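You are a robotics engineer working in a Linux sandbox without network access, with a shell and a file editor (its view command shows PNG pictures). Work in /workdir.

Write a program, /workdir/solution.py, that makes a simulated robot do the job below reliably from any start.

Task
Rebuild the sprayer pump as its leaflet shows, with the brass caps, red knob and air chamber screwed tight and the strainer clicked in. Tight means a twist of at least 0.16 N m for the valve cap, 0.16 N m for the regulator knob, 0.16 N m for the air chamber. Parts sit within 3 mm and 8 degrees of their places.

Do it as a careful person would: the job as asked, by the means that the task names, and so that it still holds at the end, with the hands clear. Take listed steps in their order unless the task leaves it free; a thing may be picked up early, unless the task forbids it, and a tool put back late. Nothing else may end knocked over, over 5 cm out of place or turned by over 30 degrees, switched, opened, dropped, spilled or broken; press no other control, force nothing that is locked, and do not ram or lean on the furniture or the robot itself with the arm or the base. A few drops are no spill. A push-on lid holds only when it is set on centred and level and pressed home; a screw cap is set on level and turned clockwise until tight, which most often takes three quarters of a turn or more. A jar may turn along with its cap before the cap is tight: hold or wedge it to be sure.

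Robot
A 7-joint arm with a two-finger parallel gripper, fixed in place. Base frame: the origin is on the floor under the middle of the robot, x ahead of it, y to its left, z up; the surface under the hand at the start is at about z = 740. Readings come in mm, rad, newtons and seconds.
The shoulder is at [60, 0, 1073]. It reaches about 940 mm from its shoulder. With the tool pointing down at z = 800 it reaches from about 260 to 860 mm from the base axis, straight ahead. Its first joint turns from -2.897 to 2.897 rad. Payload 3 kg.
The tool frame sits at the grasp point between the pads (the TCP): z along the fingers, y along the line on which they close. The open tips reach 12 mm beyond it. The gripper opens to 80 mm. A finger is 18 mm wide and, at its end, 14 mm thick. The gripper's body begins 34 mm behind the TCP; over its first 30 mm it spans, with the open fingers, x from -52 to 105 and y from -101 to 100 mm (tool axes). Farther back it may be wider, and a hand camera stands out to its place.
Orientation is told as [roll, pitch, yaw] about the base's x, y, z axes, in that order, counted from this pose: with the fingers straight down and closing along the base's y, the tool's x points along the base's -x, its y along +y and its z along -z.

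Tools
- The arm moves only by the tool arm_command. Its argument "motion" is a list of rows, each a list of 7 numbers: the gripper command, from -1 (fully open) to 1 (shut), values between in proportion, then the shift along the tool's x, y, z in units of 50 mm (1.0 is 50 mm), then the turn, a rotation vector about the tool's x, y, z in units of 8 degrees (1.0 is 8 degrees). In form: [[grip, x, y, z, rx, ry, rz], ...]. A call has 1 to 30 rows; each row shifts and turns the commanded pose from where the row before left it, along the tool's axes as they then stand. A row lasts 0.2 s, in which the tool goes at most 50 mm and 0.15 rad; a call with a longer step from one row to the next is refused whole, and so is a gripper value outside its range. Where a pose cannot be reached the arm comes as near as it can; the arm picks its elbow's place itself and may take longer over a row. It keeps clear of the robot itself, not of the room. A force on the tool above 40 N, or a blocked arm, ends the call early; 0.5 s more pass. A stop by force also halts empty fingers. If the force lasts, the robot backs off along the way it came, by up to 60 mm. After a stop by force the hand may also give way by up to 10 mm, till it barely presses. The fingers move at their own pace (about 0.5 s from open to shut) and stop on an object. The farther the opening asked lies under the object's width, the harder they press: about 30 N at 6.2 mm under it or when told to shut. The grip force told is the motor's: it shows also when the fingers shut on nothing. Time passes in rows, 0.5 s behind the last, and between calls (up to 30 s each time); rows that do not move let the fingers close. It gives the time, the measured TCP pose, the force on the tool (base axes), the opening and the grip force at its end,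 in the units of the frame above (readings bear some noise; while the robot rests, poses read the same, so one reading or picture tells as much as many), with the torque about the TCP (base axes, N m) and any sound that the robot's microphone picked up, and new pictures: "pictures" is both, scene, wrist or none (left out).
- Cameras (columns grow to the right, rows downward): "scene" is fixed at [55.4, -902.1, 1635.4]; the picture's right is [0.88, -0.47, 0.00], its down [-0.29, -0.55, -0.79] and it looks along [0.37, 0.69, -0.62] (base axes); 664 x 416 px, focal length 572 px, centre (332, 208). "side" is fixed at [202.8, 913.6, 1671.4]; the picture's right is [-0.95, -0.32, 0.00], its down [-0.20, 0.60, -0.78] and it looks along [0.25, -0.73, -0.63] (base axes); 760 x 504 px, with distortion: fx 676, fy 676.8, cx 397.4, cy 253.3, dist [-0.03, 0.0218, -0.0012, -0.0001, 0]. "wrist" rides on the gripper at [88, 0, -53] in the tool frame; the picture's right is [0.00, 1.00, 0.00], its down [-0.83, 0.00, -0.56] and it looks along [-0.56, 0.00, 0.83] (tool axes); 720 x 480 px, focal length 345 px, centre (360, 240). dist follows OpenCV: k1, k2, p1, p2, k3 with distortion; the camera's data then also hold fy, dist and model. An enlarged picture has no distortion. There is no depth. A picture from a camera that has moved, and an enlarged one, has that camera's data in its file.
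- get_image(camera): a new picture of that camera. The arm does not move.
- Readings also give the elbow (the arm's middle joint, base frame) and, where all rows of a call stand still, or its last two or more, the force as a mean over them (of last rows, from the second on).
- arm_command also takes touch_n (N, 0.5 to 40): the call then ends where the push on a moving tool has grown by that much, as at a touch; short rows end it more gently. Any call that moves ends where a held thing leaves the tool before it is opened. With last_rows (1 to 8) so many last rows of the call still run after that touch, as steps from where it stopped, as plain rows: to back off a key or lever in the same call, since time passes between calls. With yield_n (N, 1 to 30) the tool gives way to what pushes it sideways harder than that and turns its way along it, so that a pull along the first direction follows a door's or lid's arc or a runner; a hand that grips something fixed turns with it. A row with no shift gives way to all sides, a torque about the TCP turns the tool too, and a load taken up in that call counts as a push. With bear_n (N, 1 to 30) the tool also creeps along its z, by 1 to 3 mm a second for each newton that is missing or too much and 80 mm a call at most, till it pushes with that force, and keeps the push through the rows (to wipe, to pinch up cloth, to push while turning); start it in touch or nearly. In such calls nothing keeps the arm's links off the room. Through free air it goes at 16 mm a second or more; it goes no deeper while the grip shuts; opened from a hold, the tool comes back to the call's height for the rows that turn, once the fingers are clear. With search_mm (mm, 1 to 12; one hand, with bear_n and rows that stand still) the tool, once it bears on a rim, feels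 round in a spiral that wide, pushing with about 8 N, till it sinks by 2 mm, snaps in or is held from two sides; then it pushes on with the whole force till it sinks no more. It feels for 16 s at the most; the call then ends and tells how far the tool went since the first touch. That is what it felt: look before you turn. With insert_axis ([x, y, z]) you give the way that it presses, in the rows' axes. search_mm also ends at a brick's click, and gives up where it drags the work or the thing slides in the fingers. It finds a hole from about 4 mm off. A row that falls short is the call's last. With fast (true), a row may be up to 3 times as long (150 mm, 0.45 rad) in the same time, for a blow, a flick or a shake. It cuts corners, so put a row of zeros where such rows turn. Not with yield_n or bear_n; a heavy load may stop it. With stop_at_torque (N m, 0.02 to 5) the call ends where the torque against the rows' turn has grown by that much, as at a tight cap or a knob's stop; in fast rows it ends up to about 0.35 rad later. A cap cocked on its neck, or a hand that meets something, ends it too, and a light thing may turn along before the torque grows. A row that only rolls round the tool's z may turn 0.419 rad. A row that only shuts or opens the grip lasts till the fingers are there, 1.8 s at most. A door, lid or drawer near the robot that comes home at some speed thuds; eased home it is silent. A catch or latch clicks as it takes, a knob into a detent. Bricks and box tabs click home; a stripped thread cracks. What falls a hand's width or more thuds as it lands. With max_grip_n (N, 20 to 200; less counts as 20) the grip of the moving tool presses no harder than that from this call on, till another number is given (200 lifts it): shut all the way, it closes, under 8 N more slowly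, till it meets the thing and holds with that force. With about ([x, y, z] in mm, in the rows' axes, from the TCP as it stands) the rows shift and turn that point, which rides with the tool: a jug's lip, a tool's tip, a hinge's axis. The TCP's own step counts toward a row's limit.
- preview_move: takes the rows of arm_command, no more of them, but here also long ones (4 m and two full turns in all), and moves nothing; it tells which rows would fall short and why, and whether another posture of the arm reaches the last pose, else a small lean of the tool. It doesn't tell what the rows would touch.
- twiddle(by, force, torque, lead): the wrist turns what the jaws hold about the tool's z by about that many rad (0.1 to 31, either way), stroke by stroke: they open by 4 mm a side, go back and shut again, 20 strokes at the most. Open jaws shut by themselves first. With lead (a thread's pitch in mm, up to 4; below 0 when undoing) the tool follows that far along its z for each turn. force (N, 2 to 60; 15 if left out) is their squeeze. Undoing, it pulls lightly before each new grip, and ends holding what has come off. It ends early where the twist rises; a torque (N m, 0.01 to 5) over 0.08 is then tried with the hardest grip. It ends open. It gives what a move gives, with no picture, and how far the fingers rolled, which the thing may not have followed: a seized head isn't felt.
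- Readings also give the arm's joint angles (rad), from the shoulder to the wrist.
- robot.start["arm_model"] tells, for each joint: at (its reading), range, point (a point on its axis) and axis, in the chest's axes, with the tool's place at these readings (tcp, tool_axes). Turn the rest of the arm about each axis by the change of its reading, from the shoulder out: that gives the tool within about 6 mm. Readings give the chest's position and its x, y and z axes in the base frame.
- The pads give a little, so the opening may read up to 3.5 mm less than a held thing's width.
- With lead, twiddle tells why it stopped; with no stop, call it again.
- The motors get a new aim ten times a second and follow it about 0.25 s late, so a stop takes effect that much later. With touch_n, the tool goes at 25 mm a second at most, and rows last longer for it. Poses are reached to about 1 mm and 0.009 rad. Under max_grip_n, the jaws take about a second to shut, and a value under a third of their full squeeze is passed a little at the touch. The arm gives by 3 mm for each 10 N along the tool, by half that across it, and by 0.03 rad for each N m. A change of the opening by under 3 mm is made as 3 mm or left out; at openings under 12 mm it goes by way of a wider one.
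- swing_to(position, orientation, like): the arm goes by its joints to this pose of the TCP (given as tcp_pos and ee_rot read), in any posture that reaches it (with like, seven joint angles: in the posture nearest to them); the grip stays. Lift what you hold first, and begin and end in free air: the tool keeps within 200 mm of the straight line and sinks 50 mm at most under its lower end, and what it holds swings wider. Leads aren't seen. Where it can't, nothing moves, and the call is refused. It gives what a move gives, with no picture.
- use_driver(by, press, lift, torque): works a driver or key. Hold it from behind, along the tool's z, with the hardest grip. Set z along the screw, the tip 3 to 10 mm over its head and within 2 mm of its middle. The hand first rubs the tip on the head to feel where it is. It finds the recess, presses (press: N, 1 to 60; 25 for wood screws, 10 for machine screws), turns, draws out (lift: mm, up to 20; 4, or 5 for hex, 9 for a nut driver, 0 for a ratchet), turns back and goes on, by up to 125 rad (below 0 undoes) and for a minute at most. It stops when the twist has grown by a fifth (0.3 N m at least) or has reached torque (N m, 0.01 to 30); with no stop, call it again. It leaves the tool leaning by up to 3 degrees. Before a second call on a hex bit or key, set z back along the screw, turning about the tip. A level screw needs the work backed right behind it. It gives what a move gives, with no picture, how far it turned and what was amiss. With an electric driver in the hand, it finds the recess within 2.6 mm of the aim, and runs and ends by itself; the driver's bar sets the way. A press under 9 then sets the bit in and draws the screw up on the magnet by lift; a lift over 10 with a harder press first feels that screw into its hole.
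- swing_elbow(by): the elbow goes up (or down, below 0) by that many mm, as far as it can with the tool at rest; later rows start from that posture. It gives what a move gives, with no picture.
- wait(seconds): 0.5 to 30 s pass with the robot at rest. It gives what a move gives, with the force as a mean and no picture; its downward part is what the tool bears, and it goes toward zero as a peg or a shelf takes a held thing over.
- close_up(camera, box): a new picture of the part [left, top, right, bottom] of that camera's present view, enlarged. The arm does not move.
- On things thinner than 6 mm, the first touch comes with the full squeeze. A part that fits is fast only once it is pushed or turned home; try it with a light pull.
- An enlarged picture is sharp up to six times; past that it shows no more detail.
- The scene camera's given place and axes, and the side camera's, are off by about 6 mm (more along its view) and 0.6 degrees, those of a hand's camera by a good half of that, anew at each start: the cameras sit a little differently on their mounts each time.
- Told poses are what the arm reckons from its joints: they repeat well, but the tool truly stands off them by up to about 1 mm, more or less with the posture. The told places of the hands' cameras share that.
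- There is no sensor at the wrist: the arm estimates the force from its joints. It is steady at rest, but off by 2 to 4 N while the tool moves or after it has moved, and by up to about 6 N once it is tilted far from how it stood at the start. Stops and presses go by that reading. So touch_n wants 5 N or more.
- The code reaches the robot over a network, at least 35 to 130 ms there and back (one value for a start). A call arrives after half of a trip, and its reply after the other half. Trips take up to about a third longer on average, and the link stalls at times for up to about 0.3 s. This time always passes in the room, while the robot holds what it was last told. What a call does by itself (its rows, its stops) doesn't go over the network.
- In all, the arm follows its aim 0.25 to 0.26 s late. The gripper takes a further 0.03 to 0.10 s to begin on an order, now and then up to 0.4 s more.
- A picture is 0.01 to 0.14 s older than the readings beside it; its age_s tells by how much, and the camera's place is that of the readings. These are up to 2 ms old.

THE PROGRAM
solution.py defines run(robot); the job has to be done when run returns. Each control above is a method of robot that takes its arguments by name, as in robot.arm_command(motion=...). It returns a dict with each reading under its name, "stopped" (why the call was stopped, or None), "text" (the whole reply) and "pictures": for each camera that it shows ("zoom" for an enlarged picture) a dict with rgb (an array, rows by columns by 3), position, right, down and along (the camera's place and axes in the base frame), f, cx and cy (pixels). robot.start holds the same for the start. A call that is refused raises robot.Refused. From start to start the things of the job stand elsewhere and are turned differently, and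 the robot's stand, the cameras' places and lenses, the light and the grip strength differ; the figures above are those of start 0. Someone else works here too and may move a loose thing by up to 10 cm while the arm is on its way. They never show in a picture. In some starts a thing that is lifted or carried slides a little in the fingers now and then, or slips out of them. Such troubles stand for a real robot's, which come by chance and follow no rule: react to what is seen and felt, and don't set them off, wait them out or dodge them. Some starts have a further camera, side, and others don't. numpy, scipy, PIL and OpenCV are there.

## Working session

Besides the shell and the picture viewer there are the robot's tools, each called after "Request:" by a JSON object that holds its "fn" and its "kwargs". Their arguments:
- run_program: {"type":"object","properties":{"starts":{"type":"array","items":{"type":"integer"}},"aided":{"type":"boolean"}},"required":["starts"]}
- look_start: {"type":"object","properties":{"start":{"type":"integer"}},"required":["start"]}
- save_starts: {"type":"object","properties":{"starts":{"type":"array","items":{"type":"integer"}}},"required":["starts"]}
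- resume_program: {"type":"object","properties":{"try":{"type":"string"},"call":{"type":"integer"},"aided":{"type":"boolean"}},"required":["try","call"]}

Start 0 reads:
time_s: 0.0
tcp_pos: [434.1, 200.4, 1101.4]
ee_rot: [0.0, 0.0, -0.002]
wrist_force: [0.0, 0.0, 0.0]
ft_torque: [0.0, 0.0, 0.0]
opening: 80.0
gripper_force: 0.1
joint angles: [0.492, -0.398, 0.0, 2.405, 0.0, 1.134, 0.492]
elbow: [18.8, -22.0, 1396.0]
chest position: [-0.2, -0.0, 1073.0]
chest axes: [[1.0, 0.0, 0.0], [0.0, 1.0, 0.0], [0.0, 0.0, 1.0]]
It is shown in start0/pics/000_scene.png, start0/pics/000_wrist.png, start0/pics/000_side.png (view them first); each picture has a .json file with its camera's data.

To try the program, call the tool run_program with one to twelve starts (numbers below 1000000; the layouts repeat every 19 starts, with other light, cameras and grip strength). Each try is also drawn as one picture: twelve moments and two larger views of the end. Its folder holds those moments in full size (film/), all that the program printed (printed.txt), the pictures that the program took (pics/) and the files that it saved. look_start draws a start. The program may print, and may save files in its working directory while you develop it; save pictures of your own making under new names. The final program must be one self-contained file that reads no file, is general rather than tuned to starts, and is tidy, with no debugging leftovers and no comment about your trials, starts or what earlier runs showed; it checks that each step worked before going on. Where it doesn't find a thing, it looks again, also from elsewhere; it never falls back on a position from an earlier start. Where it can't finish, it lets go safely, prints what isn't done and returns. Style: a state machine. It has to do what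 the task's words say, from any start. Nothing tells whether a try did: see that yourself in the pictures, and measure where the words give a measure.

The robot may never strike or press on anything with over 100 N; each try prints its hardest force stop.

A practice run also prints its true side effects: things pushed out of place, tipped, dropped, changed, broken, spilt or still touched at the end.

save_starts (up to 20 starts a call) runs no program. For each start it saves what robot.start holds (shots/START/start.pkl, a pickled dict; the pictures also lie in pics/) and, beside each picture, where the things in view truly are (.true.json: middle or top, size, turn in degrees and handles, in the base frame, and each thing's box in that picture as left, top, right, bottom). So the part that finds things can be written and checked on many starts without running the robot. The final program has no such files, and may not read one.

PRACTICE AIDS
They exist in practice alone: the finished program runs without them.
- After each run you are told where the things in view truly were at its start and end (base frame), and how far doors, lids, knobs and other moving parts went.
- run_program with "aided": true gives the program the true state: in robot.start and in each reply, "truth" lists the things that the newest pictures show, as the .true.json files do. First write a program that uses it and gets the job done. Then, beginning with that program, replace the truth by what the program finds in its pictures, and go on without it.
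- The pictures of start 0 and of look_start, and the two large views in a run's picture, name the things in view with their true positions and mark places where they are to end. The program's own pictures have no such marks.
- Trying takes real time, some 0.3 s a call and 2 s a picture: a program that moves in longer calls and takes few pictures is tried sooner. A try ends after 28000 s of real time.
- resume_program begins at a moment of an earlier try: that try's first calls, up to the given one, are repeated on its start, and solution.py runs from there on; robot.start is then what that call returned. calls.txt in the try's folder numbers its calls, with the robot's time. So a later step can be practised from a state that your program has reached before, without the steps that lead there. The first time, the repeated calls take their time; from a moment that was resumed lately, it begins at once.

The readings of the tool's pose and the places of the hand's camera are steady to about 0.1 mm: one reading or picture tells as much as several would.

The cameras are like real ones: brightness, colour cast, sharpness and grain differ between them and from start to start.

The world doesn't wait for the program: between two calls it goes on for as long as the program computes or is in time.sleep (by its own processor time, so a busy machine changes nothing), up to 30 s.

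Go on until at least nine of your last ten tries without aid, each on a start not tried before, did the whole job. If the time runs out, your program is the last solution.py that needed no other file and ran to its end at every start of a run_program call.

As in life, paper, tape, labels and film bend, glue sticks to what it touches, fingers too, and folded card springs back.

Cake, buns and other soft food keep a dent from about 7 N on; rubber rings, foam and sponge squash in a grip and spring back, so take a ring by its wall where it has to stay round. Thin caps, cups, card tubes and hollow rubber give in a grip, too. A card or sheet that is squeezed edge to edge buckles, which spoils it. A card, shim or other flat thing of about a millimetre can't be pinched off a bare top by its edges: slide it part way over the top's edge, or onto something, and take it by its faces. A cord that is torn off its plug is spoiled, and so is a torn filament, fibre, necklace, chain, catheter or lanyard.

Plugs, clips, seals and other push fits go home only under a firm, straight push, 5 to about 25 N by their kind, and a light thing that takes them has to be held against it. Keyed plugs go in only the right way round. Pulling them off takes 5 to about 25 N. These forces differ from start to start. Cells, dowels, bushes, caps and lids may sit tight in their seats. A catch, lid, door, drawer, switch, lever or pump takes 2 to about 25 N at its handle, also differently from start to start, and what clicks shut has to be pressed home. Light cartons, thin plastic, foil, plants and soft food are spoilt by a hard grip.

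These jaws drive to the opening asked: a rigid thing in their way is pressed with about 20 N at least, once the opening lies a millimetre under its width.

```bash
cd /workdir; ls -laR . | head -50; cat start0/pics/*.json; nproc; free -g; python3 -V
```

```text
.:
total 16
drwxr-xr-x  4 agent agent 4096 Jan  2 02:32 .
drwxr-xr-x 22 root  root  4096 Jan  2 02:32 ..
drwxr-xr-x  2 agent agent 4096 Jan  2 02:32 pics
drwxr-xr-x  3 agent agent 4096 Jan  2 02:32 start0

./pics:
total 8
drwxr-xr-x 2 agent agent 4096 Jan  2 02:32 .
drwxr-xr-x 4 agent agent 4096 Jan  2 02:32 ..

./start0:
total 12
drwxr-xr-x 3 agent agent 4096 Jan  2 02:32 .
drwxr-xr-x 4 agent agent 4096 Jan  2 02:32 ..
drwxr-xr-x 2 agent agent 4096 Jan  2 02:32 pics

./start0/pics:
total 1456
drwxr-xr-x 2 agent agent   4096 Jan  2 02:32 .
drwxr-xr-x 3 agent agent   4096 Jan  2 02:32 ..
-rw-r--r-- 1 agent agent    193 Jan  1  1970 000_scene.json
-rw-r--r-- 1 agent agent 444519 Jan  1  1970 000_scene.png
-rw-r--r-- 1 agent agent    275 Jan  1  1970 000_side.json
-rw-r--r-- 1 agent agent 477216 Jan  1  1970 000_side.png
-rw-r--r-- 1 agent agent    195 Jan  1  1970 000_wrist.json
-rw-r--r-- 1 agent agent 543157 Jan  1  1970 000_wrist.png
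{"position": [55.4, -902.1, 1635.4], "right": [0.884, -0.4675, 0.0], "down": [-0.2889, -0.5463, -0.7862], "along": [0.3675, 0.695, -0.618], "f": 571.5, "cx": 332.0, "cy": 208.0, "age_s": 0.054}{"position": [202.8, 913.6, 1671.4], "right": [-0.9462, -0.3235, 0.0], "down": [-0.2044, 0.5979, -0.7751], "along": [0.2507, -0.7334, -0.6318], "f": 676.0, "cx": 397.4, "cy": 253.3, "fy": 676.8, "dist": [-0.03, 0.0218, -0.0012, -0.0001, 0], "model": "radial", "age_s": 0.067}{"position": [347.1, 200.7, 1154.7], "right": [0.0019, 1.0, -0.0008], "down": [0.8273, -0.0011, 0.5618], "along": [0.5618, -0.0017, -0.8273], "f": 344.9, "cx": 360.0, "cy": 240.0, "age_s": 0.052}2
               total        used        free      shared  buff/cache   available
Mem:               3           0           3           0           0           3
Swap:              0           0           0
Python 3.13.15
```

View /workdir/start0/pics/000_scene.png

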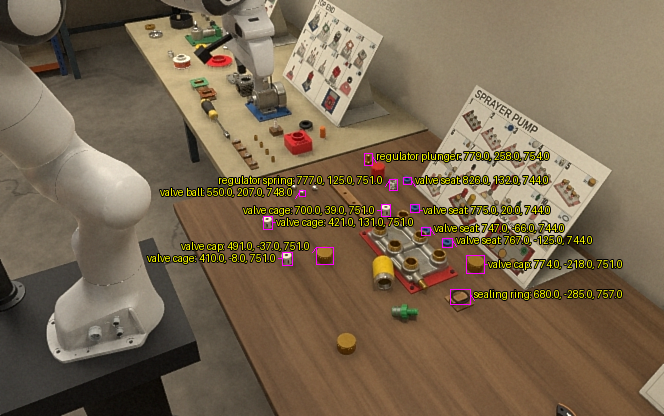

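View /workdir/start0/pics/000_wrist.png

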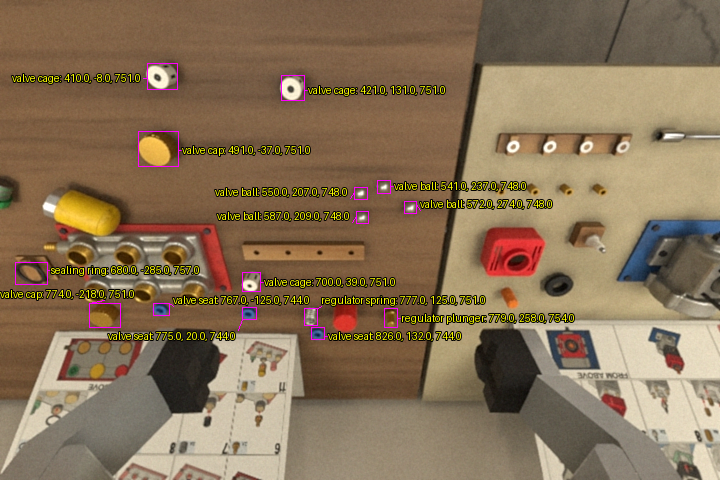

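View /workdir/start0/pics/000_side.png

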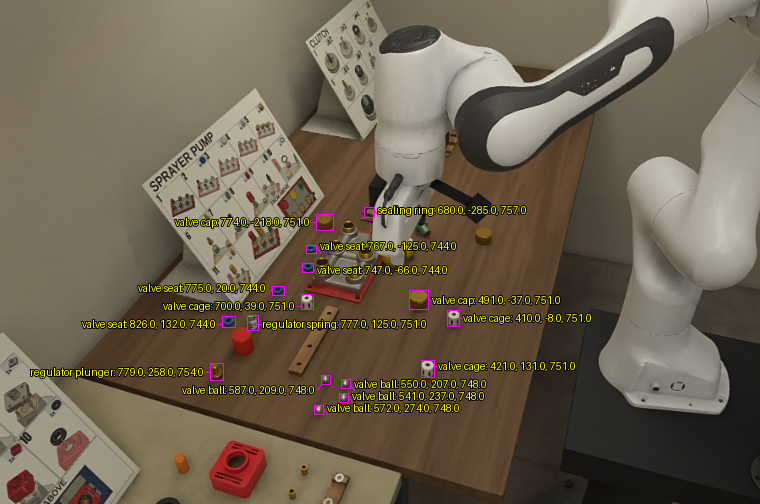

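Request:
{"fn": "save_starts", "kwargs": {"starts": [0,1,2,3,4,5,6,7,8,9,10,11,12,13,14,15,16,17,18]}}

```text
shots/0: start.pkl, pics/000_scene.true.json, pics/000_wrist.true.json, pics/000_side.true.json
shots/1: start.pkl, pics/000_scene.true.json, pics/000_wrist.true.json, pics/000_side.true.json
shots/2: start.pkl, pics/000_scene.true.json, pics/000_wrist.true.json, pics/000_side.true.json
shots/3: start.pkl, pics/000_scene.true.json, pics/000_wrist.true.json, pics/000_side.true.json
shots/4: start.pkl, pics/000_scene.true.json, pics/000_wrist.true.json, pics/000_side.true.json
shots/5: start.pkl, pics/000_scene.true.json, pics/000_wrist.true.json, pics/000_side.true.json
shots/6: start.pkl, pics/000_scene.true.json, pics/000_wrist.true.json, pics/000_side.true.json
shots/7: start.pkl, pics/000_scene.true.json, pics/000_wrist.true.json, pics/000_side.true.json
shots/8: start.pkl, pics/000_scene.true.json, pics/000_wrist.true.json, pics/000_side.true.json
shots/9: start.pkl, pics/000_scene.true.json, pics/000_wrist.true.json, pics/000_side.true.json
shots/10: start.pkl, pics/000_scene.true.json, pics/000_wrist.true.json, pics/000_side.true.json
shots/11: start.pkl, pics/000_scene.true.json, pics/000_wrist.true.json, pics/000_side.true.json
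shots/12: start.pkl, pics/000_scene.true.json, pics/000_wrist.true.json, pics/000_side.true.json
shots/13: start.pkl, pics/000_scene.true.json, pics/000_wrist.true.json, pics/000_side.true.json
shots/14: start.pkl, pics/000_scene.true.json, pics/000_wrist.true.json, pics/000_side.true.json
shots/15: start.pkl, pics/000_scene.true.json, pics/000_wrist.true.json, pics/000_side.true.json
shots/16: start.pkl, pics/000_scene.true.json, pics/000_wrist.true.json, pics/000_side.true.json
shots/17: start.pkl, pics/000_scene.true.json, pics/000_wrist.true.json, pics/000_side.true.json
shots/18: start.pkl, pics/000_scene.true.json, pics/000_wrist.true.json, pics/000_side.true.json
```

```bash
cd /workdir; ls -R shots | head -40; cat shots/0/pics/*scene*.true.json; python3 -c "
import pickle
d=pickle.load(open('shots/0/start.pkl','rb'))
for k,v in d.items():
    if k=='pictures':
        for c,p in v.items(): print(c,{a:(b if a!='rgb' else b.shape) for a,b in p.items()})
    else: print(k,v)
"; pip list 2>/dev/null
```

```text
shots:
0
1
10
11
12
13
14
15
16
17
18
2
3
4
5
6
7
8
9

shots/0:
pics
start.pkl

shots/0/pics:
000_scene.json
000_scene.png
000_scene.true.json
000_side.json
000_side.png
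000_side.true.json
000_wrist.json
000_wrist.png
000_wrist.true.json

shots/1:
pics
start.pkl

{"time_s": 0.0, "things": [{"name": "valve seat", "centre": [767.0, -125.0, 744.0], "size": [22.0, 22.0, 9.0], "yaw": 46.0, "tilt": 0, "foot_top_z": [740.0, 749.0], "box": [442, 238, 452, 247]}, {"name": "valve ball", "centre": [550.0, 207.0, 748.0], "size": [16.0, 16.0, 16.0], "yaw": 165.0, "tilt": 0, "foot_top_z": [740.0, 756.0], "box": [299, 190, 305, 196]}, {"name": "valve seat", "centre": [826.0, 132.0, 744.0], "size": [22.0, 22.0, 9.0], "yaw": 154.0, "tilt": 0, "foot_top_z": [740.0, 749.0], "box": [403, 177, 411, 184]}, {"name": "valve ball", "centre": [587.0, 209.0, 748.0], "size": [16.0, 16.0, 16.0], "yaw": -107.0, "tilt": 0, "foot_top_z": [740.0, 756.0]}, {"name": "valve seat", "centre": [747.0, -66.0, 744.0], "size": [22.0, 22.0, 9.0], "yaw": 153.0, "tilt": 0, "foot_top_z": [740.0, 749.0], "box": [421, 227, 430, 235]}, {"name": "valve ball", "centre": [572.0, 274.0, 748.0], "size": [16.0, 16.0, 16.0], "yaw": -109.0, "tilt": 0, "foot_top_z": [740.0, 756.0]}, {"name": "valve seat", "centre": [775.0, 20.0, 744.0], "size": [22.0, 22.0, 9.0], "yaw": -170.0, "tilt": 0, "foot_top_z": [740.0, 749.0], "box": [410, 204, 419, 212]}, {"name": "valve ball", "centre": [541.0, 237.0, 748.0], "size": [16.0, 16.0, 16.0], "yaw": -92.0, "tilt": 0, "foot_top_z": [740.0, 756.0]}, {"name": "valve cage", "centre": [421.0, 131.0, 751.0], "size": [22.0, 22.0, 22.0], "yaw": 94.0, "tilt": 0, "foot_top_z": [740.0, 762.0], "box": [263, 216, 272, 229]}, {"name": "valve cage", "centre": [700.0, 39.0, 751.0], "size": [22.0, 22.0, 22.0], "yaw": 45.0, "tilt": 0, "foot_top_z": [740.0, 762.0], "box": [381, 204, 390, 216]}, {"name": "valve cage", "centre": [410.0, -8.0, 751.0], "size": [22.0, 22.0, 22.0],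 "yaw": -4.0, "tilt": 0, "foot_top_z": [740.0, 762.0], "box": [282, 252, 292, 265]}, {"name": "regulator plunger", "centre": [779.0, 258.0, 754.0], "size": [22.0, 22.0, 29.0], "yaw": -142.0, "tilt": 0, "foot_top_z": [740.0, 769.0], "box": [364, 153, 372, 165]}, {"name": "regulator spring", "centre": [777.0, 125.0, 751.0], "size": [21.0, 21.0, 22.0], "yaw": 44.0, "tilt": 0, "foot_top_z": [740.0, 762.0], "box": [389, 179, 397, 190]}, {"name": "sealing ring", "centre": [680.0, -285.0, 757.0], "size": [40.0, 40.0, 4.0], "yaw": -90.0, "tilt": 0, "foot_top_z": [755.0, 759.0], "box": [450, 289, 470, 304]}, {"name": "valve cap", "centre": [491.0, -37.0, 751.0], "size": [37.0, 37.0, 22.0], "yaw": -106.0, "tilt": 0, "foot_top_z": [740.0, 762.0], "box": [316, 247, 333, 264]}, {"name": "valve cap", "centre": [774.0, -218.0, 751.0], "size": [37.0, 37.0, 22.0], "yaw": -17.0, "tilt": 0, "foot_top_z": [740.0, 762.0], "box": [466, 255, 484, 273]}]}stopped None
text time_s: 0.0
tcp_pos: [434.1, 200.4, 1101.4]
ee_rot: [0.0, 0.0, -0.002]
wrist_force: [0.0, 0.0, 0.0]
ft_torque: [0.0, 0.0, 0.0]
opening: 80.0
gripper_force: 0.1
joint angles: [0.492, -0.398, 0.0, 2.405, 0.0, 1.134, 0.492]
elbow: [18.8, -22.0, 1396.0]
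chest position: [-0.2, -0.0, 1073.0]
chest axes: [[1.0, 0.0, 0.0], [0.0, 1.0, 0.0], [0.0, 0.0, 1.0]]
time_s 0.0
tcp_pos [434.1, 200.4, 1101.4]
ee_rot [0.0, 0.0, -0.002]
wrist_force [0.0, 0.0, 0.0]
ft_torque [0.0, 0.0, 0.0]
opening 80.0
gripper_force 0.1
joint angles [0.492, -0.398, 0.0, 2.405, 0.0, 1.134, 0.492]
elbow [18.8, -22.0, 1396.0]
chest position [-0.2, -0.0, 1073.0]
chest axes [[1.0, 0.0, 0.0], [0.0, 1.0, 0.0], [0.0, 0.0, 1.0]]
scene {'position': array([  55.4, -902.1, 1635.4]), 'right': array([ 0.884 , -0.4675,  0.    ]), 'down': array([-0.2889, -0.5463, -0.7862]), 'along': array([ 0.3675,  0.695 , -0.618 ]), 'f': 571.5, 'cx': 332.0, 'cy': 208.0, 'age_s': 0.054, 'rgb': (416, 664, 3)}
wrist {'position': array([ 347.1,  200.7, 1154.7]), 'right': array([ 1.9e-03,  1.0e+00, -8.0e-04]), 'down': array([ 0.8273, -0.0011,  0.5618]), 'along': array([ 0.5618, -0.0017, -0.8273]), 'f': 344.9, 'cx': 360.0, 'cy': 240.0, 'age_s': 0.052, 'rgb': (480, 720, 3)}
side {'position': array([ 202.8,  913.6, 1671.4]), 'right': array([-0.9462, -0.3235,  0.    ]), 'down': array([-0.2044,  0.5979, -0.7751]), 'along': array([ 0.2507, -0.7334, -0.6318]), 'f': 676.0, 'cx': 397.4, 'cy': 253.3, 'fy': 676.8, 'dist': array([-0.03  ,  0.0218, -0.0012, -0.0001,  0.    ]), 'model': 'radial', 'age_s': 0.067, 'rgb': (504, 760, 3)}
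arm_model {'at': [0.49166, -0.39794, -0.00052, 2.40594, 0.0, 1.13377, 0.49288], 'range': [[-2.86234, 2.86234], [-1.72788, 1.72788], [-2.86234, 2.86234], [0.10472, 3.03687], [-2.86234, 2.86234], [-0.57596, 3.12414], [-3.64774, 2.07694]], 'point': [[60.0, 0.0, 0.0], [60.0, 0.0, 0.0], [-48.0, -57.8, 291.3], [19.1, -22.0, 323.3], [356.7, 158.6, 235.5], [356.7, 158.6, 235.5], [434.2, 200.2, 128.5]], 'axis': [[0.0, 0.0, 1.0], [-0.4722, 0.8815, 0.0], [-0.3416, -0.183, 0.9219], [-0.4717, 0.8818, 0.0002], [0.7988, 0.4274, -0.4233], [-0.4717, 0.8818, 0.0002], [-0.0001, 0.0001, -1.0]], 'slides': [False, False, False, False, False, False, False], 'tcp': [434.2, 200.2, 28.5], 'tool_axes': [[-1.0, 0.0016, 0.0002], [0.0016, 1.0, 0.0001], [-0.0001, 0.0001, -1.0]]}
```

```bash
cd /workdir; python3 -c "
import json
for s in [0,1,2]:
  seen={}
  for c in ['scene','wrist','side']:
    d=json.load(open(f'shots/{s}/pics/000_{c}.true.json'))
    print(c,len(d['things']), [k for k in d])
    for t in d['things']:
        t.pop('box',None)
        seen[(t['name'],tuple(t.get('centre',[])))]=t
  for k in sorted(seen): print(seen[k])
  print()
"; python3 -c "import scipy,cv2,numpy,PIL;print(scipy.__version__,cv2.__version__,numpy.__version__,PIL.__version__)"; python3 -c "import torch"; python3 -c "import sklearn"; python3 -c "import matplotlib"; which gcc g++ cc
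```

```text
scene 16 ['time_s', 'things']
wrist 16 ['time_s', 'things']
side 16 ['time_s', 'things']
{'name': 'regulator plunger', 'centre': [779.0, 258.0, 754.0], 'size': [22.0, 22.0, 29.0], 'yaw': -142.0, 'tilt': 0, 'foot_top_z': [740.0, 769.0]}
{'name': 'regulator spring', 'centre': [777.0, 125.0, 751.0], 'size': [21.0, 21.0, 22.0], 'yaw': 44.0, 'tilt': 0, 'foot_top_z': [740.0, 762.0]}
{'name': 'sealing ring', 'centre': [680.0, -285.0, 757.0], 'size': [40.0, 40.0, 4.0], 'yaw': -90.0, 'tilt': 0, 'foot_top_z': [755.0, 759.0]}
{'name': 'valve ball', 'centre': [541.0, 237.0, 748.0], 'size': [16.0, 16.0, 16.0], 'yaw': -92.0, 'tilt': 0, 'foot_top_z': [740.0, 756.0]}
{'name': 'valve ball', 'centre': [550.0, 207.0, 748.0], 'size': [16.0, 16.0, 16.0], 'yaw': 165.0, 'tilt': 0, 'foot_top_z': [740.0, 756.0]}
{'name': 'valve ball', 'centre': [572.0, 274.0, 748.0], 'size': [16.0, 16.0, 16.0], 'yaw': -109.0, 'tilt': 0, 'foot_top_z': [740.0, 756.0]}
{'name': 'valve ball', 'centre': [587.0, 209.0, 748.0], 'size': [16.0, 16.0, 16.0], 'yaw': -107.0, 'tilt': 0, 'foot_top_z': [740.0, 756.0]}
{'name': 'valve cage', 'centre': [410.0, -8.0, 751.0], 'size': [22.0, 22.0, 22.0], 'yaw': -4.0, 'tilt': 0, 'foot_top_z': [740.0, 762.0]}
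{'name': 'valve cage', 'centre': [421.0, 131.0, 751.0], 'size': [22.0, 22.0, 22.0], 'yaw': 94.0, 'tilt': 0, 'foot_top_z': [740.0, 762.0]}
{'name': 'valve cage', 'centre': [700.0, 39.0, 751.0], 'size': [22.0, 22.0, 22.0], 'yaw': 45.0, 'tilt': 0, 'foot_top_z': [740.0, 762.0]}
{'name': 'valve cap', 'centre': [491.0, -37.0, 751.0], 'size': [37.0, 37.0, 22.0], 'yaw': -106.0, 'tilt': 0, 'foot_top_z': [740.0, 762.0]}
{'name': 'valve cap', 'centre': [774.0, -218.0, 751.0], 'size': [37.0, 37.0, 22.0], 'yaw': -17.0, 'tilt': 0, 'foot_top_z': [740.0, 762.0]}
{'name': 'valve seat', 'centre': [747.0, -66.0, 744.0], 'size': [22.0, 22.0, 9.0], 'yaw': 153.0, 'tilt': 0, 'foot_top_z': [740.0, 749.0]}
{'name': 'valve seat', 'centre': [767.0, -125.0, 744.0], 'size': [22.0, 22.0, 9.0], 'yaw': 46.0, 'tilt': 0, 'foot_top_z': [740.0, 749.0]}
{'name': 'valve seat', 'centre': [775.0, 20.0, 744.0], 'size': [22.0, 22.0, 9.0], 'yaw': -170.0, 'tilt': 0, 'foot_top_z': [740.0, 749.0]}
{'name': 'valve seat', 'centre': [826.0, 132.0, 744.0], 'size': [22.0, 22.0, 9.0], 'yaw': 154.0, 'tilt': 0, 'foot_top_z': [740.0, 749.0]}

scene 16 ['time_s', 'things']
wrist 16 ['time_s', 'things']
side 16 ['time_s', 'things']
{'name': 'regulator plunger', 'centre': [572.0, 182.0, 754.0], 'size': [22.0, 22.0, 29.0], 'yaw': -167.0, 'tilt': 0, 'foot_top_z': [740.0, 769.0]}
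{'name': 'regulator spring', 'centre': [505.0, 237.0, 751.0], 'size': [21.0, 21.0, 22.0], 'yaw': 53.0, 'tilt': 0, 'foot_top_z': [740.0, 762.0]}
{'name': 'sealing ring', 'centre': [680.0, -285.0, 757.0], 'size': [40.0, 40.0, 4.0], 'yaw': -90.0, 'tilt': 0, 'foot_top_z': [755.0, 759.0]}
{'name': 'valve ball', 'centre': [563.0, -47.0, 748.0], 'size': [16.0, 16.0, 16.0], 'yaw': -172.0, 'tilt': 0, 'foot_top_z': [740.0, 756.0]}
{'name': 'valve ball', 'centre': [589.0, 7.0, 748.0], 'size': [16.0, 16.0, 16.0], 'yaw': -68.0, 'tilt': 0, 'foot_top_z': [740.0, 756.0]}
{'name': 'valve ball', 'centre': [751.0, 95.0, 748.0], 'size': [16.0, 16.0, 16.0], 'yaw': -59.0, 'tilt': 0, 'foot_top_z': [740.0, 756.0]}
{'name': 'valve ball', 'centre': [790.0, 38.0, 748.0], 'size': [16.0, 16.0, 16.0], 'yaw': -165.0, 'tilt': 0, 'foot_top_z': [740.0, 756.0]}
{'name': 'valve cage', 'centre': [474.0, 114.0, 751.0], 'size': [22.0, 22.0, 22.0], 'yaw': 44.0, 'tilt': 0, 'foot_top_z': [740.0, 762.0]}
{'name': 'valve cage', 'centre': [680.0, 287.0, 751.0], 'size': [22.0, 22.0, 22.0], 'yaw': 35.0, 'tilt': 0, 'foot_top_z': [740.0, 762.0]}
{'name': 'valve cage', 'centre': [855.0, 155.0, 751.0], 'size': [22.0, 22.0, 22.0], 'yaw': -94.0, 'tilt': 0, 'foot_top_z': [740.0, 762.0]}
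{'name': 'valve cap', 'centre': [509.0, -466.0, 751.0], 'size': [37.0, 37.0, 22.0], 'yaw': 65.0, 'tilt': 0, 'foot_top_z': [740.0, 762.0]}
{'name': 'valve cap', 'centre': [543.0, -124.0, 751.0], 'size': [37.0, 37.0, 22.0], 'yaw': -45.0, 'tilt': 0, 'foot_top_z': [740.0, 762.0]}
{'name': 'valve seat', 'centre': [419.0, 44.0, 744.0], 'size': [22.0, 22.0, 9.0], 'yaw': 174.0, 'tilt': 0, 'foot_top_z': [740.0, 749.0]}
{'name': 'valve seat', 'centre': [530.0, 81.0, 744.0], 'size': [22.0, 22.0, 9.0], 'yaw': -44.0, 'tilt': 0, 'foot_top_z': [740.0, 749.0]}
{'name': 'valve seat', 'centre': [542.0, 6.0, 744.0], 'size': [22.0, 22.0, 9.0], 'yaw': -37.0, 'tilt': 0, 'foot_top_z': [740.0, 749.0]}
{'name': 'valve seat', 'centre': [771.0, -71.0, 744.0], 'size': [22.0, 22.0, 9.0], 'yaw': -114.0, 'tilt': 0, 'foot_top_z': [740.0, 749.0]}

scene 16 ['time_s', 'things']
wrist 16 ['time_s', 'things']
side 16 ['time_s', 'things']
{'name': 'regulator plunger', 'centre': [469.0, -38.0, 754.0], 'size': [22.0, 22.0, 29.0], 'yaw': -124.0, 'tilt': 0, 'foot_top_z': [740.0, 769.0]}
{'name': 'regulator spring', 'centre': [729.0, 342.0, 751.0], 'size': [21.0, 21.0, 22.0], 'yaw': -114.0, 'tilt': 0, 'foot_top_z': [740.0, 762.0]}
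{'name': 'sealing ring', 'centre': [680.0, -235.0, 757.0], 'size': [40.0, 40.0, 4.0], 'yaw': -90.0, 'tilt': 0, 'foot_top_z': [755.0, 759.0]}
{'name': 'valve ball', 'centre': [510.0, -112.0, 748.0], 'size': [16.0, 16.0, 16.0], 'yaw': -174.0, 'tilt': 0, 'foot_top_z': [740.0, 756.0]}
{'name': 'valve ball', 'centre': [596.0, 79.0, 748.0], 'size': [16.0, 16.0, 16.0], 'yaw': -104.0, 'tilt': 0, 'foot_top_z': [740.0, 756.0]}
{'name': 'valve ball', 'centre': [674.0, 290.0, 748.0], 'size': [16.0, 16.0, 16.0], 'yaw': -156.0, 'tilt': 0, 'foot_top_z': [740.0, 756.0]}
{'name': 'valve ball', 'centre': [789.0, 137.0, 748.0], 'size': [16.0, 16.0, 16.0], 'yaw': -64.0, 'tilt': 0, 'foot_top_z': [740.0, 756.0]}
{'name': 'valve cage', 'centre': [523.0, 37.0, 751.0], 'size': [22.0, 22.0, 22.0], 'yaw': -146.0, 'tilt': 0, 'foot_top_z': [740.0, 762.0]}
{'name': 'valve cage', 'centre': [750.0, 218.0, 751.0], 'size': [22.0, 22.0, 22.0], 'yaw': -66.0, 'tilt': 0, 'foot_top_z': [740.0, 762.0]}
{'name': 'valve cage', 'centre': [794.0, 84.0, 751.0], 'size': [22.0, 22.0, 22.0], 'yaw': -11.0, 'tilt': 0, 'foot_top_z': [740.0, 762.0]}
{'name': 'valve cap', 'centre': [539.0, -29.0, 751.0], 'size': [37.0, 37.0, 22.0], 'yaw': -73.0, 'tilt': 0, 'foot_top_z': [740.0, 762.0]}
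{'name': 'valve cap', 'centre': [578.0, -242.0, 751.0], 'size': [37.0, 37.0, 22.0], 'yaw': 147.0, 'tilt': 0, 'foot_top_z': [740.0, 762.0]}
{'name': 'valve seat', 'centre': [446.0, 274.0, 744.0], 'size': [22.0, 22.0, 9.0], 'yaw': 29.0, 'tilt': 0, 'foot_top_z': [740.0, 749.0]}
{'name': 'valve seat', 'centre': [721.0, 135.0, 744.0], 'size': [22.0, 22.0, 9.0], 'yaw': 44.0, 'tilt': 0, 'foot_top_z': [740.0, 749.0]}
{'name': 'valve seat', 'centre': [781.0, 14.0, 744.0], 'size': [22.0, 22.0, 9.0], 'yaw': -69.0, 'tilt': 0, 'foot_top_z': [740.0, 749.0]}
{'name': 'valve seat', 'centre': [784.0, -187.0, 744.0], 'size': [22.0, 22.0, 9.0], 'yaw': 1.0, 'tilt': 0, 'foot_top_z': [740.0, 749.0]}

1.16.1 4.12.0 2.3.5 12.3.0Traceback (most recent call last):
  File "<string>", line 1, in <module>
    import torch
ModuleNotFoundError: No module named 'torch'
Traceback (most recent call last):
  File "<string>", line 1, in <module>
    import sklearn
ModuleNotFoundError: No module named 'sklearn'
Traceback (most recent call last):
  File "<string>", line 1, in <module>
    import matplotlib
ModuleNotFoundError: No module named 'matplotlib'
which: no gcc in (/usr/local/sbin:/usr/local/bin:/usr/sbin:/usr/bin:/sbin:/bin)
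which: no g++ in (/usr/local/sbin:/usr/local/bin:/usr/sbin:/usr/bin:/sbin:/bin)
which: no cc in (/usr/local/sbin:/usr/local/bin:/usr/sbin:/usr/bin:/sbin:/bin)
```

```bash
cd /workdir; python3 -c "
import pickle,cv2,numpy as np
ims=[]
for s in range(19):
    d=pickle.load(open(f'shots/{s}/start.pkl','rb'))
    print(s,d['tcp_pos'],d['ee_rot'],{c:(p['rgb'].shape[:2],p['f'],p['position'].tolist()) for c,p in d['pictures'].items()})
    ims.append(cv2.resize(d['pictures']['wrist']['rgb'][...,::-1],(480,320)))
ims.append(ims[0]*0)
cv2.imwrite('pics/all_wrist.png',np.vstack([np.hstack(ims[i*4:i*4+4]) for i in range(5)]))
"
```

```text
0 [434.1, 200.4, 1101.4] [0.0, 0.0, -0.002] {'scene': ((416, 664), 571.5, [55.4, -902.1, 1635.4]), 'wrist': ((480, 720), 344.9, [347.1, 200.7, 1154.7]), 'side': ((504, 760), 676.0, [202.8, 913.6, 1671.4])}
1 [454.6, 32.3, 1060.6] [0.0, 0.0, 0.0] {'scene': ((416, 664), 447.2, [706.5, 60.0, 1804.4]), 'wrist': ((480, 720), 344.9, [368.3, 32.5, 1114.2]), 'side': ((504, 760), 508.9, [107.8, -608.4, 1512.1])}
2 [536.0, 59.1, 1096.3] [0.0, 0.0, 0.0] {'scene': ((416, 664), 571.5, [793.9, -28.5, 1837.9]), 'wrist': ((480, 720), 344.9, [449.9, 59.5, 1150.2]), 'side': ((504, 760), 537.4, [117.4, -624.0, 1492.5])}
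3 [352.5, -198.5, 1024.8] [0.0, 0.002, 0.0] {'scene': ((416, 664), 538.4, [289.1, 698.9, 1415.3]), 'wrist': ((480, 720), 344.9, [266.5, -198.2, 1078.7]), 'side': ((504, 760), 598.0, [357.6, -709.7, 1415.3])}
4 [472.5, 110.6, 1010.0] [0.0, 0.0, -0.002] {'scene': ((416, 664), 558.2, [328.4, -739.1, 1552.7]), 'wrist': ((480, 720), 344.9, [386.3, 111.2, 1063.6]), 'side': ((504, 760), 630.2, [890.5, 353.6, 1552.1])}
5 [459.8, -264.9, 1036.8] [0.0, -0.002, 0.0] {'scene': ((416, 664), 514.0, [365.3, 435.4, 1561.2]), 'wrist': ((480, 720), 344.9, [373.5, -264.4, 1090.6]), 'side': ((504, 760), 562.5, [366.2, -851.5, 1561.6])}
6 [419.6, -243.9, 1022.2] [0.002, -0.002, -0.004] {'scene': ((416, 664), 524.3, [154.2, 621.7, 1446.3]), 'wrist': ((480, 720), 344.9, [333.2, -243.0, 1076.0]), 'side': ((504, 760), 676.0, [-166.3, 1168.2, 1848.6])}
7 [87.8, 495.4, 1102.4] [0.0, 0.0, 0.0] {'scene': ((416, 664), 542.8, [493.3, -213.7, 1679.2]), 'wrist': ((480, 720), 344.9, [1.5, 495.7, 1156.3]), 'side': ((504, 760), 676.0, [-20.9, 566.0, 1678.9])}
8 [432.4, -30.4, 1073.9] [0.0, -0.002, 0.0] {'scene': ((416, 664), 474.7, [143.2, 518.7, 1468.6]), 'wrist': ((480, 720), 344.9, [345.8, -30.0, 1127.6]), 'side': ((504, 760), 558.7, [258.2, -645.7, 1468.8])}
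9 [401.7, -104.1, 1081.6] [0.0, 0.0, 0.0] {'scene': ((416, 664), 570.6, [129.0, 597.7, 1366.9]), 'wrist': ((480, 720), 344.9, [315.6, -103.7, 1135.6]), 'side': ((504, 760), 676.0, [38.3, -754.2, 1366.9])}
10 [393.5, 398.1, 1001.1] [0.0, 0.0, 0.0] {'scene': ((416, 664), 547.0, [10.6, -571.9, 1376.9]), 'wrist': ((480, 720), 344.9, [307.4, 398.6, 1054.7]), 'side': ((504, 760), 597.3, [510.8, 856.6, 1376.7])}
11 [467.0, 131.7, 1017.1] [0.0, 0.002, 0.0] {'scene': ((416, 664), 442.4, [235.4, -702.5, 1468.7]), 'wrist': ((480, 720), 344.9, [380.8, 132.0, 1071.0]), 'side': ((504, 760), 561.1, [588.6, 526.9, 1468.5])}
12 [350.9, 135.3, 1079.0] [0.0, 0.0, 0.0] {'scene': ((416, 664), 497.6, [303.4, 729.0, 1505.4]), 'wrist': ((480, 720), 344.9, [265.7, 135.5, 1131.8]), 'side': ((504, 760), 661.8, [155.3, -461.4, 1505.7])}
13 [337.6, -348.3, 1085.4] [0.002, -0.002, 0.0] {'scene': ((416, 664), 523.3, [541.9, 307.3, 1473.8]), 'wrist': ((480, 720), 344.9, [251.4, -347.8, 1139.0]), 'side': ((504, 760), 554.1, [-186.2, -772.6, 1473.7])}
14 [414.9, 375.9, 1004.6] [0.0, 0.0, -0.002] {'scene': ((416, 664), 478.8, [208.9, -351.4, 1607.0]), 'wrist': ((480, 720), 344.9, [328.8, 376.4, 1058.6]), 'side': ((504, 760), 527.1, [393.3, 617.8, 1606.6])}
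15 [414.0, -85.3, 1065.8] [0.0, 0.0, 0.0] {'scene': ((416, 664), 473.2, [340.5, 462.7, 1604.1]), 'wrist': ((480, 720), 344.9, [327.8, -85.0, 1119.7]), 'side': ((504, 760), 509.1, [416.6, -525.4, 1604.3])}
16 [384.0, -76.9, 1031.5] [0.0, -0.002, 0.0] {'scene': ((416, 664), 545.8, [223.2, 563.3, 1621.6]), 'wrist': ((480, 720), 344.9, [298.1, -76.4, 1085.0]), 'side': ((504, 760), 676.0, [265.3, -790.4, 1430.1])}
17 [386.8, 137.1, 1083.7] [0.0, 0.0, 0.0] {'scene': ((416, 664), 570.4, [168.0, 710.4, 1381.9]), 'wrist': ((480, 720), 344.9, [300.2, 137.4, 1136.8]), 'side': ((504, 760), 606.7, [35.7, -663.5, 1381.8])}
18 [426.3, 19.8, 1065.0] [0.0, 0.002, 0.0] {'scene': ((416, 664), 571.5, [224.1, -34.3, 1782.3]), 'wrist': ((480, 720), 344.9, [340.2, 20.1, 1118.9]), 'side': ((504, 760), 585.9, [132.9, 519.4, 1449.3])}
```

View /workdir/pics/all_wrist.png

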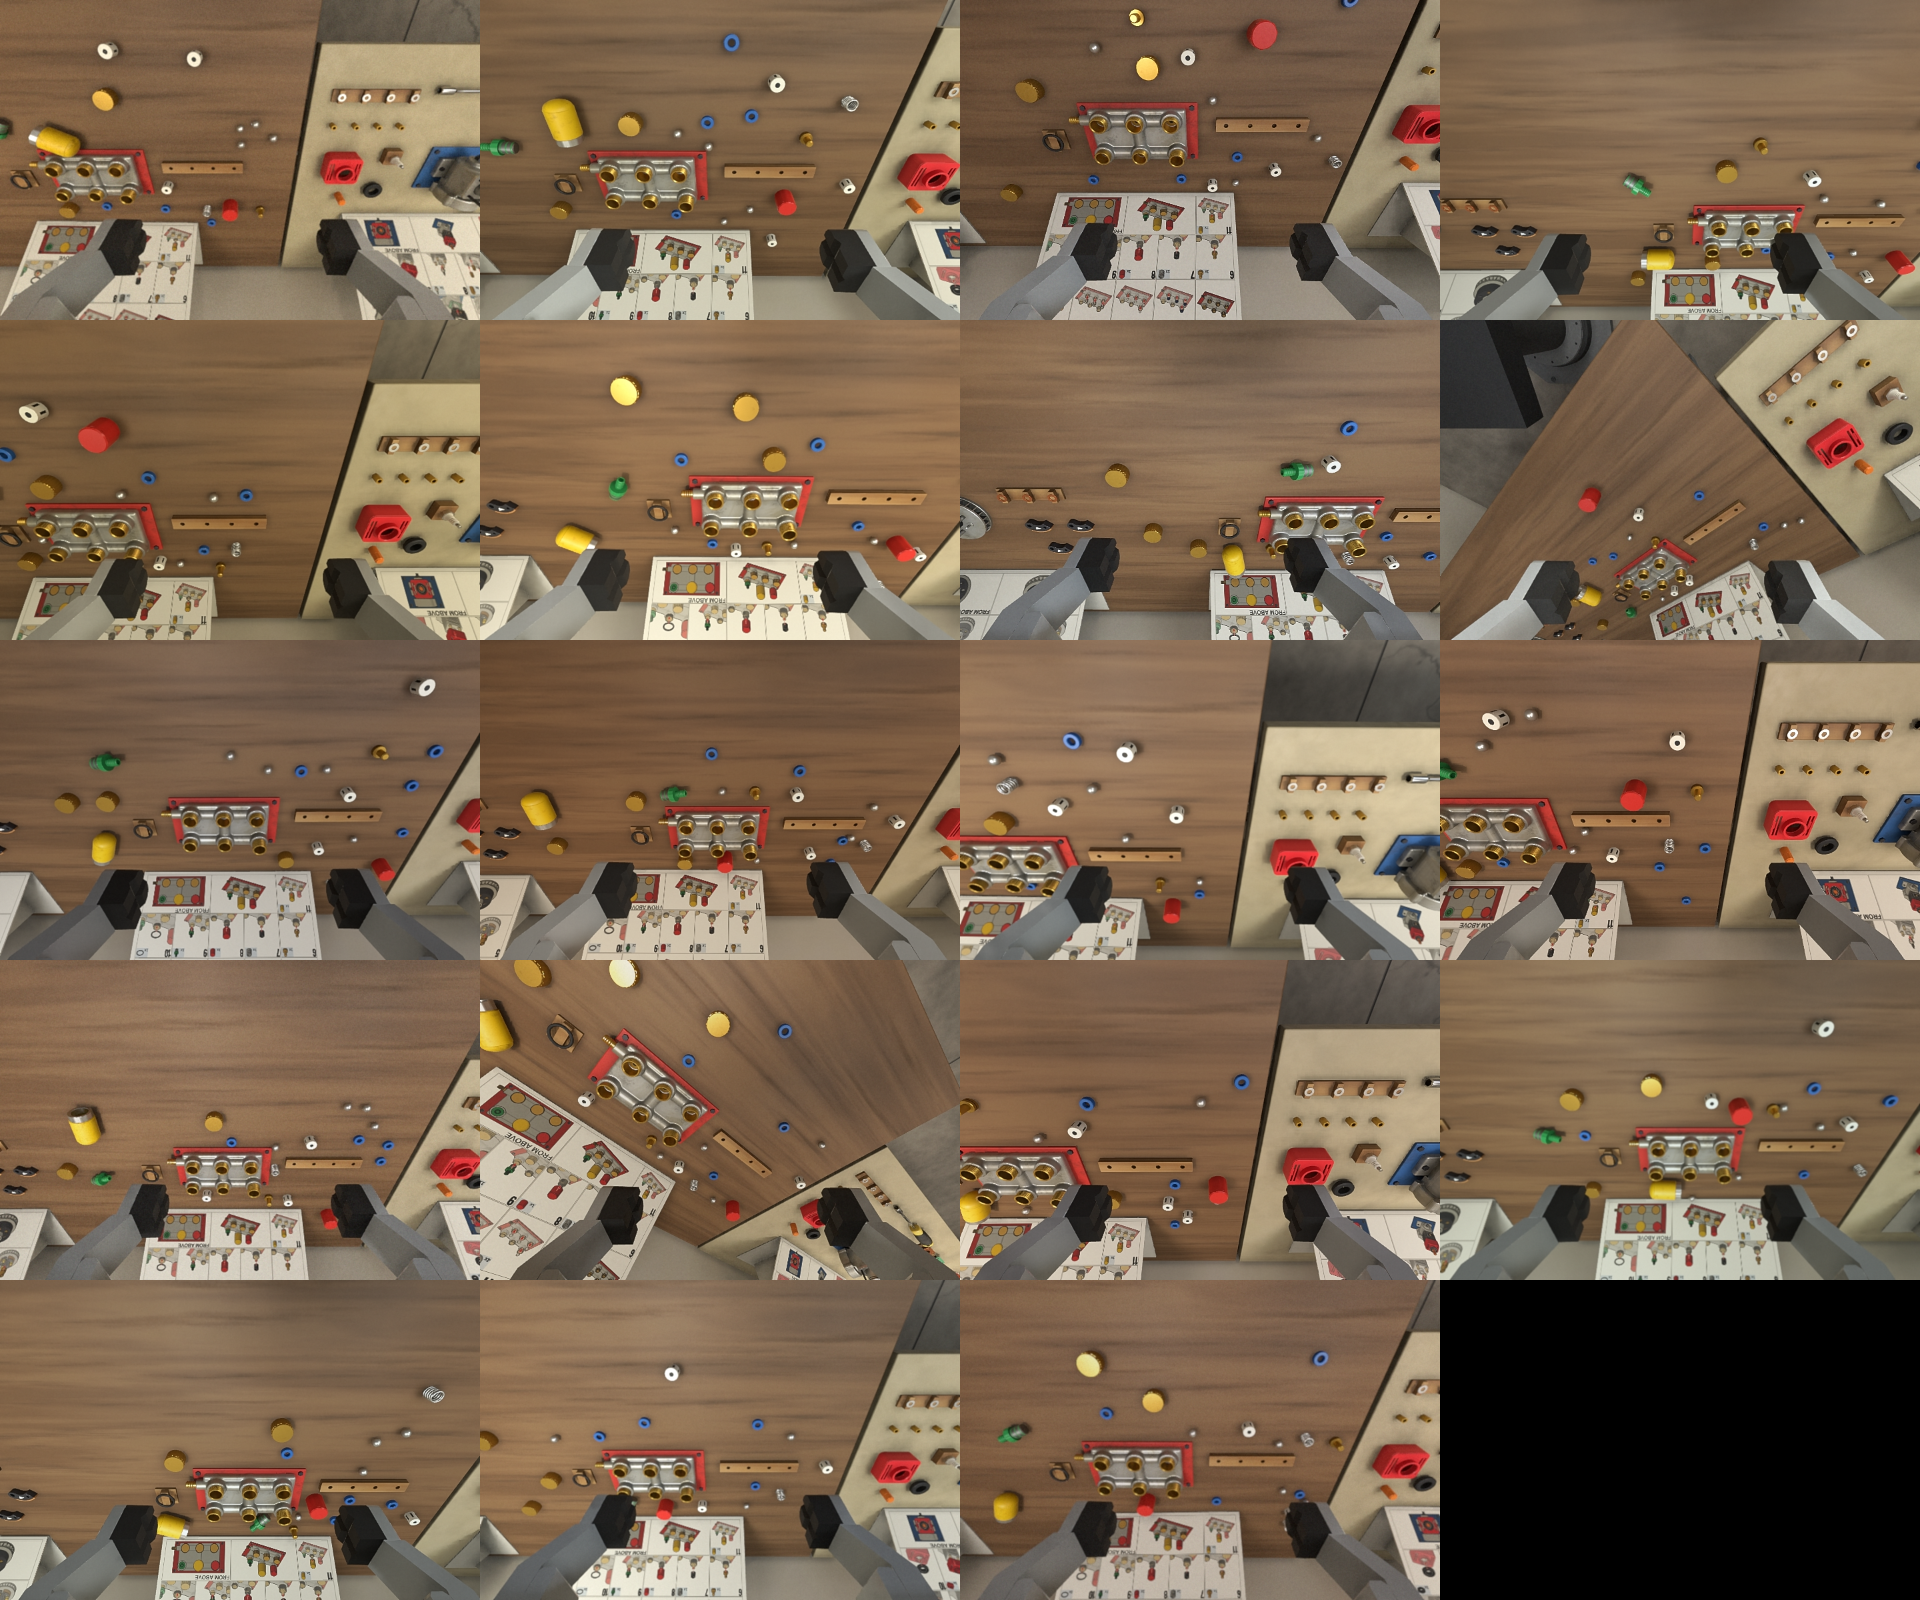

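```bash
cd /workdir; mkdir -p dev; cat > dev/base.py <<'EOF'
import numpy as np, cv2, pickle, json
from scipy.spatial.transform import Rotation as Rot
R0=np.diag([-1.,1.,-1.])
def rot_of(e): return Rot.from_euler('xyz',e).as_matrix()@R0
def euler_of(R): return Rot.from_matrix(R@R0.T).as_euler('xyz')
def ori(yaw=0,pitch=0,roll=0): return rot_of([roll,pitch,yaw])
class Arm:
    def __init__(s,robot):
        s.r=robot; s.last=robot.start; s.g=-1.0; s.n=0
        s.p=np.array(s.last['tcp_pos'],float); s.R=rot_of(s.last['ee_rot'])
    def upd(s,r):
        s.last=r; s.p=np.array(r['tcp_pos'],float); s.R=rot_of(r['ee_rot']); return r
    def rows(s,p,R,g=None,step=45,astep=0.14,p0=None,R_0=None):
        p0=s.p if p0 is None else p0; Ra=s.R if R_0 is None else R_0
        g=s.g if g is None else g
        p=np.array(p,float); rv=Rot.from_matrix(Ra.T@R).as_rotvec()
        n=int(max(1,np.ceil(np.linalg.norm(p-p0)/step),np.ceil(np.linalg.norm(rv)/astep)))
        out=[]
        for i in range(n):
            Ri=Ra@Rot.from_rotvec(rv*i/n).as_matrix()
            out.append([g]+list(Ri.T@(p-p0)/n/50)+list(rv/n/np.radians(8)))
        return [[float(x) for x in r] for r in out]
    def go(s,p,R=None,g=None,step=45,**k):
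        R=s.R if R is None else R
        if g is not None: s.g=g
        rows=s.rows(p,R,step=step)
        for i in range(0,len(rows),30):
            r=s.upd(s.r.arm_command(motion=rows[i:i+30],**k))
            if r['stopped']: print('STOP',r['stopped']); break
        return r
    def grip(s,w,**k):
        s.g=float(np.clip(1-w/40,-1,1))
        return s.upd(s.r.arm_command(motion=[[s.g,0,0,0,0,0,0]],**k))
    def save(s,r,name):
        pickle.dump({k:v for k,v in r.items()},open(name+'.pkl','wb'))
        for c,p in r['pictures'].items(): cv2.imwrite(f'{name}_{c}.png',p['rgb'][...,::-1])
EOF
cat > dev/e1.py <<'EOF'
def run(robot):
    a=Arm(robot)
    print(robot.start.get('truth'))
    r=a.go([700,-110,1020],ori(0,-0.35),pictures='wrist'); print(r['text']); a.save(r,'leaf0')
    print(r.keys())
    for i,b in enumerate([[120,100,360,260],[360,100,600,260],[120,240,360,400],[360,240,600,400]]):
        r=robot.close_up(camera='wrist',box=b); a.save(r,f'leafz{i}'); print(r['text'], {k:(v if k!='rgb' else v.shape) for k,v in r['pictures']['zoom'].items()})
    r=a.go([640,-100,900],ori(0,0.),pictures='wrist'); print(r['text']); a.save(r,'pump0')
    r=a.go([640,-100,950],ori(0,0.59),pictures='wrist'); print(r['text']); a.save(r,'pump1')
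    r=a.go([540,-280,880],ori(0,0.),pictures='wrist'); print(r['text']); a.save(r,'pump2')
    r=a.go([720,130,880],ori(0,0.),pictures='wrist'); print(r['text']); a.save(r,'pump3')
EOF
cat dev/base.py dev/e1.py > solution.py
```

```text
(no output)
```

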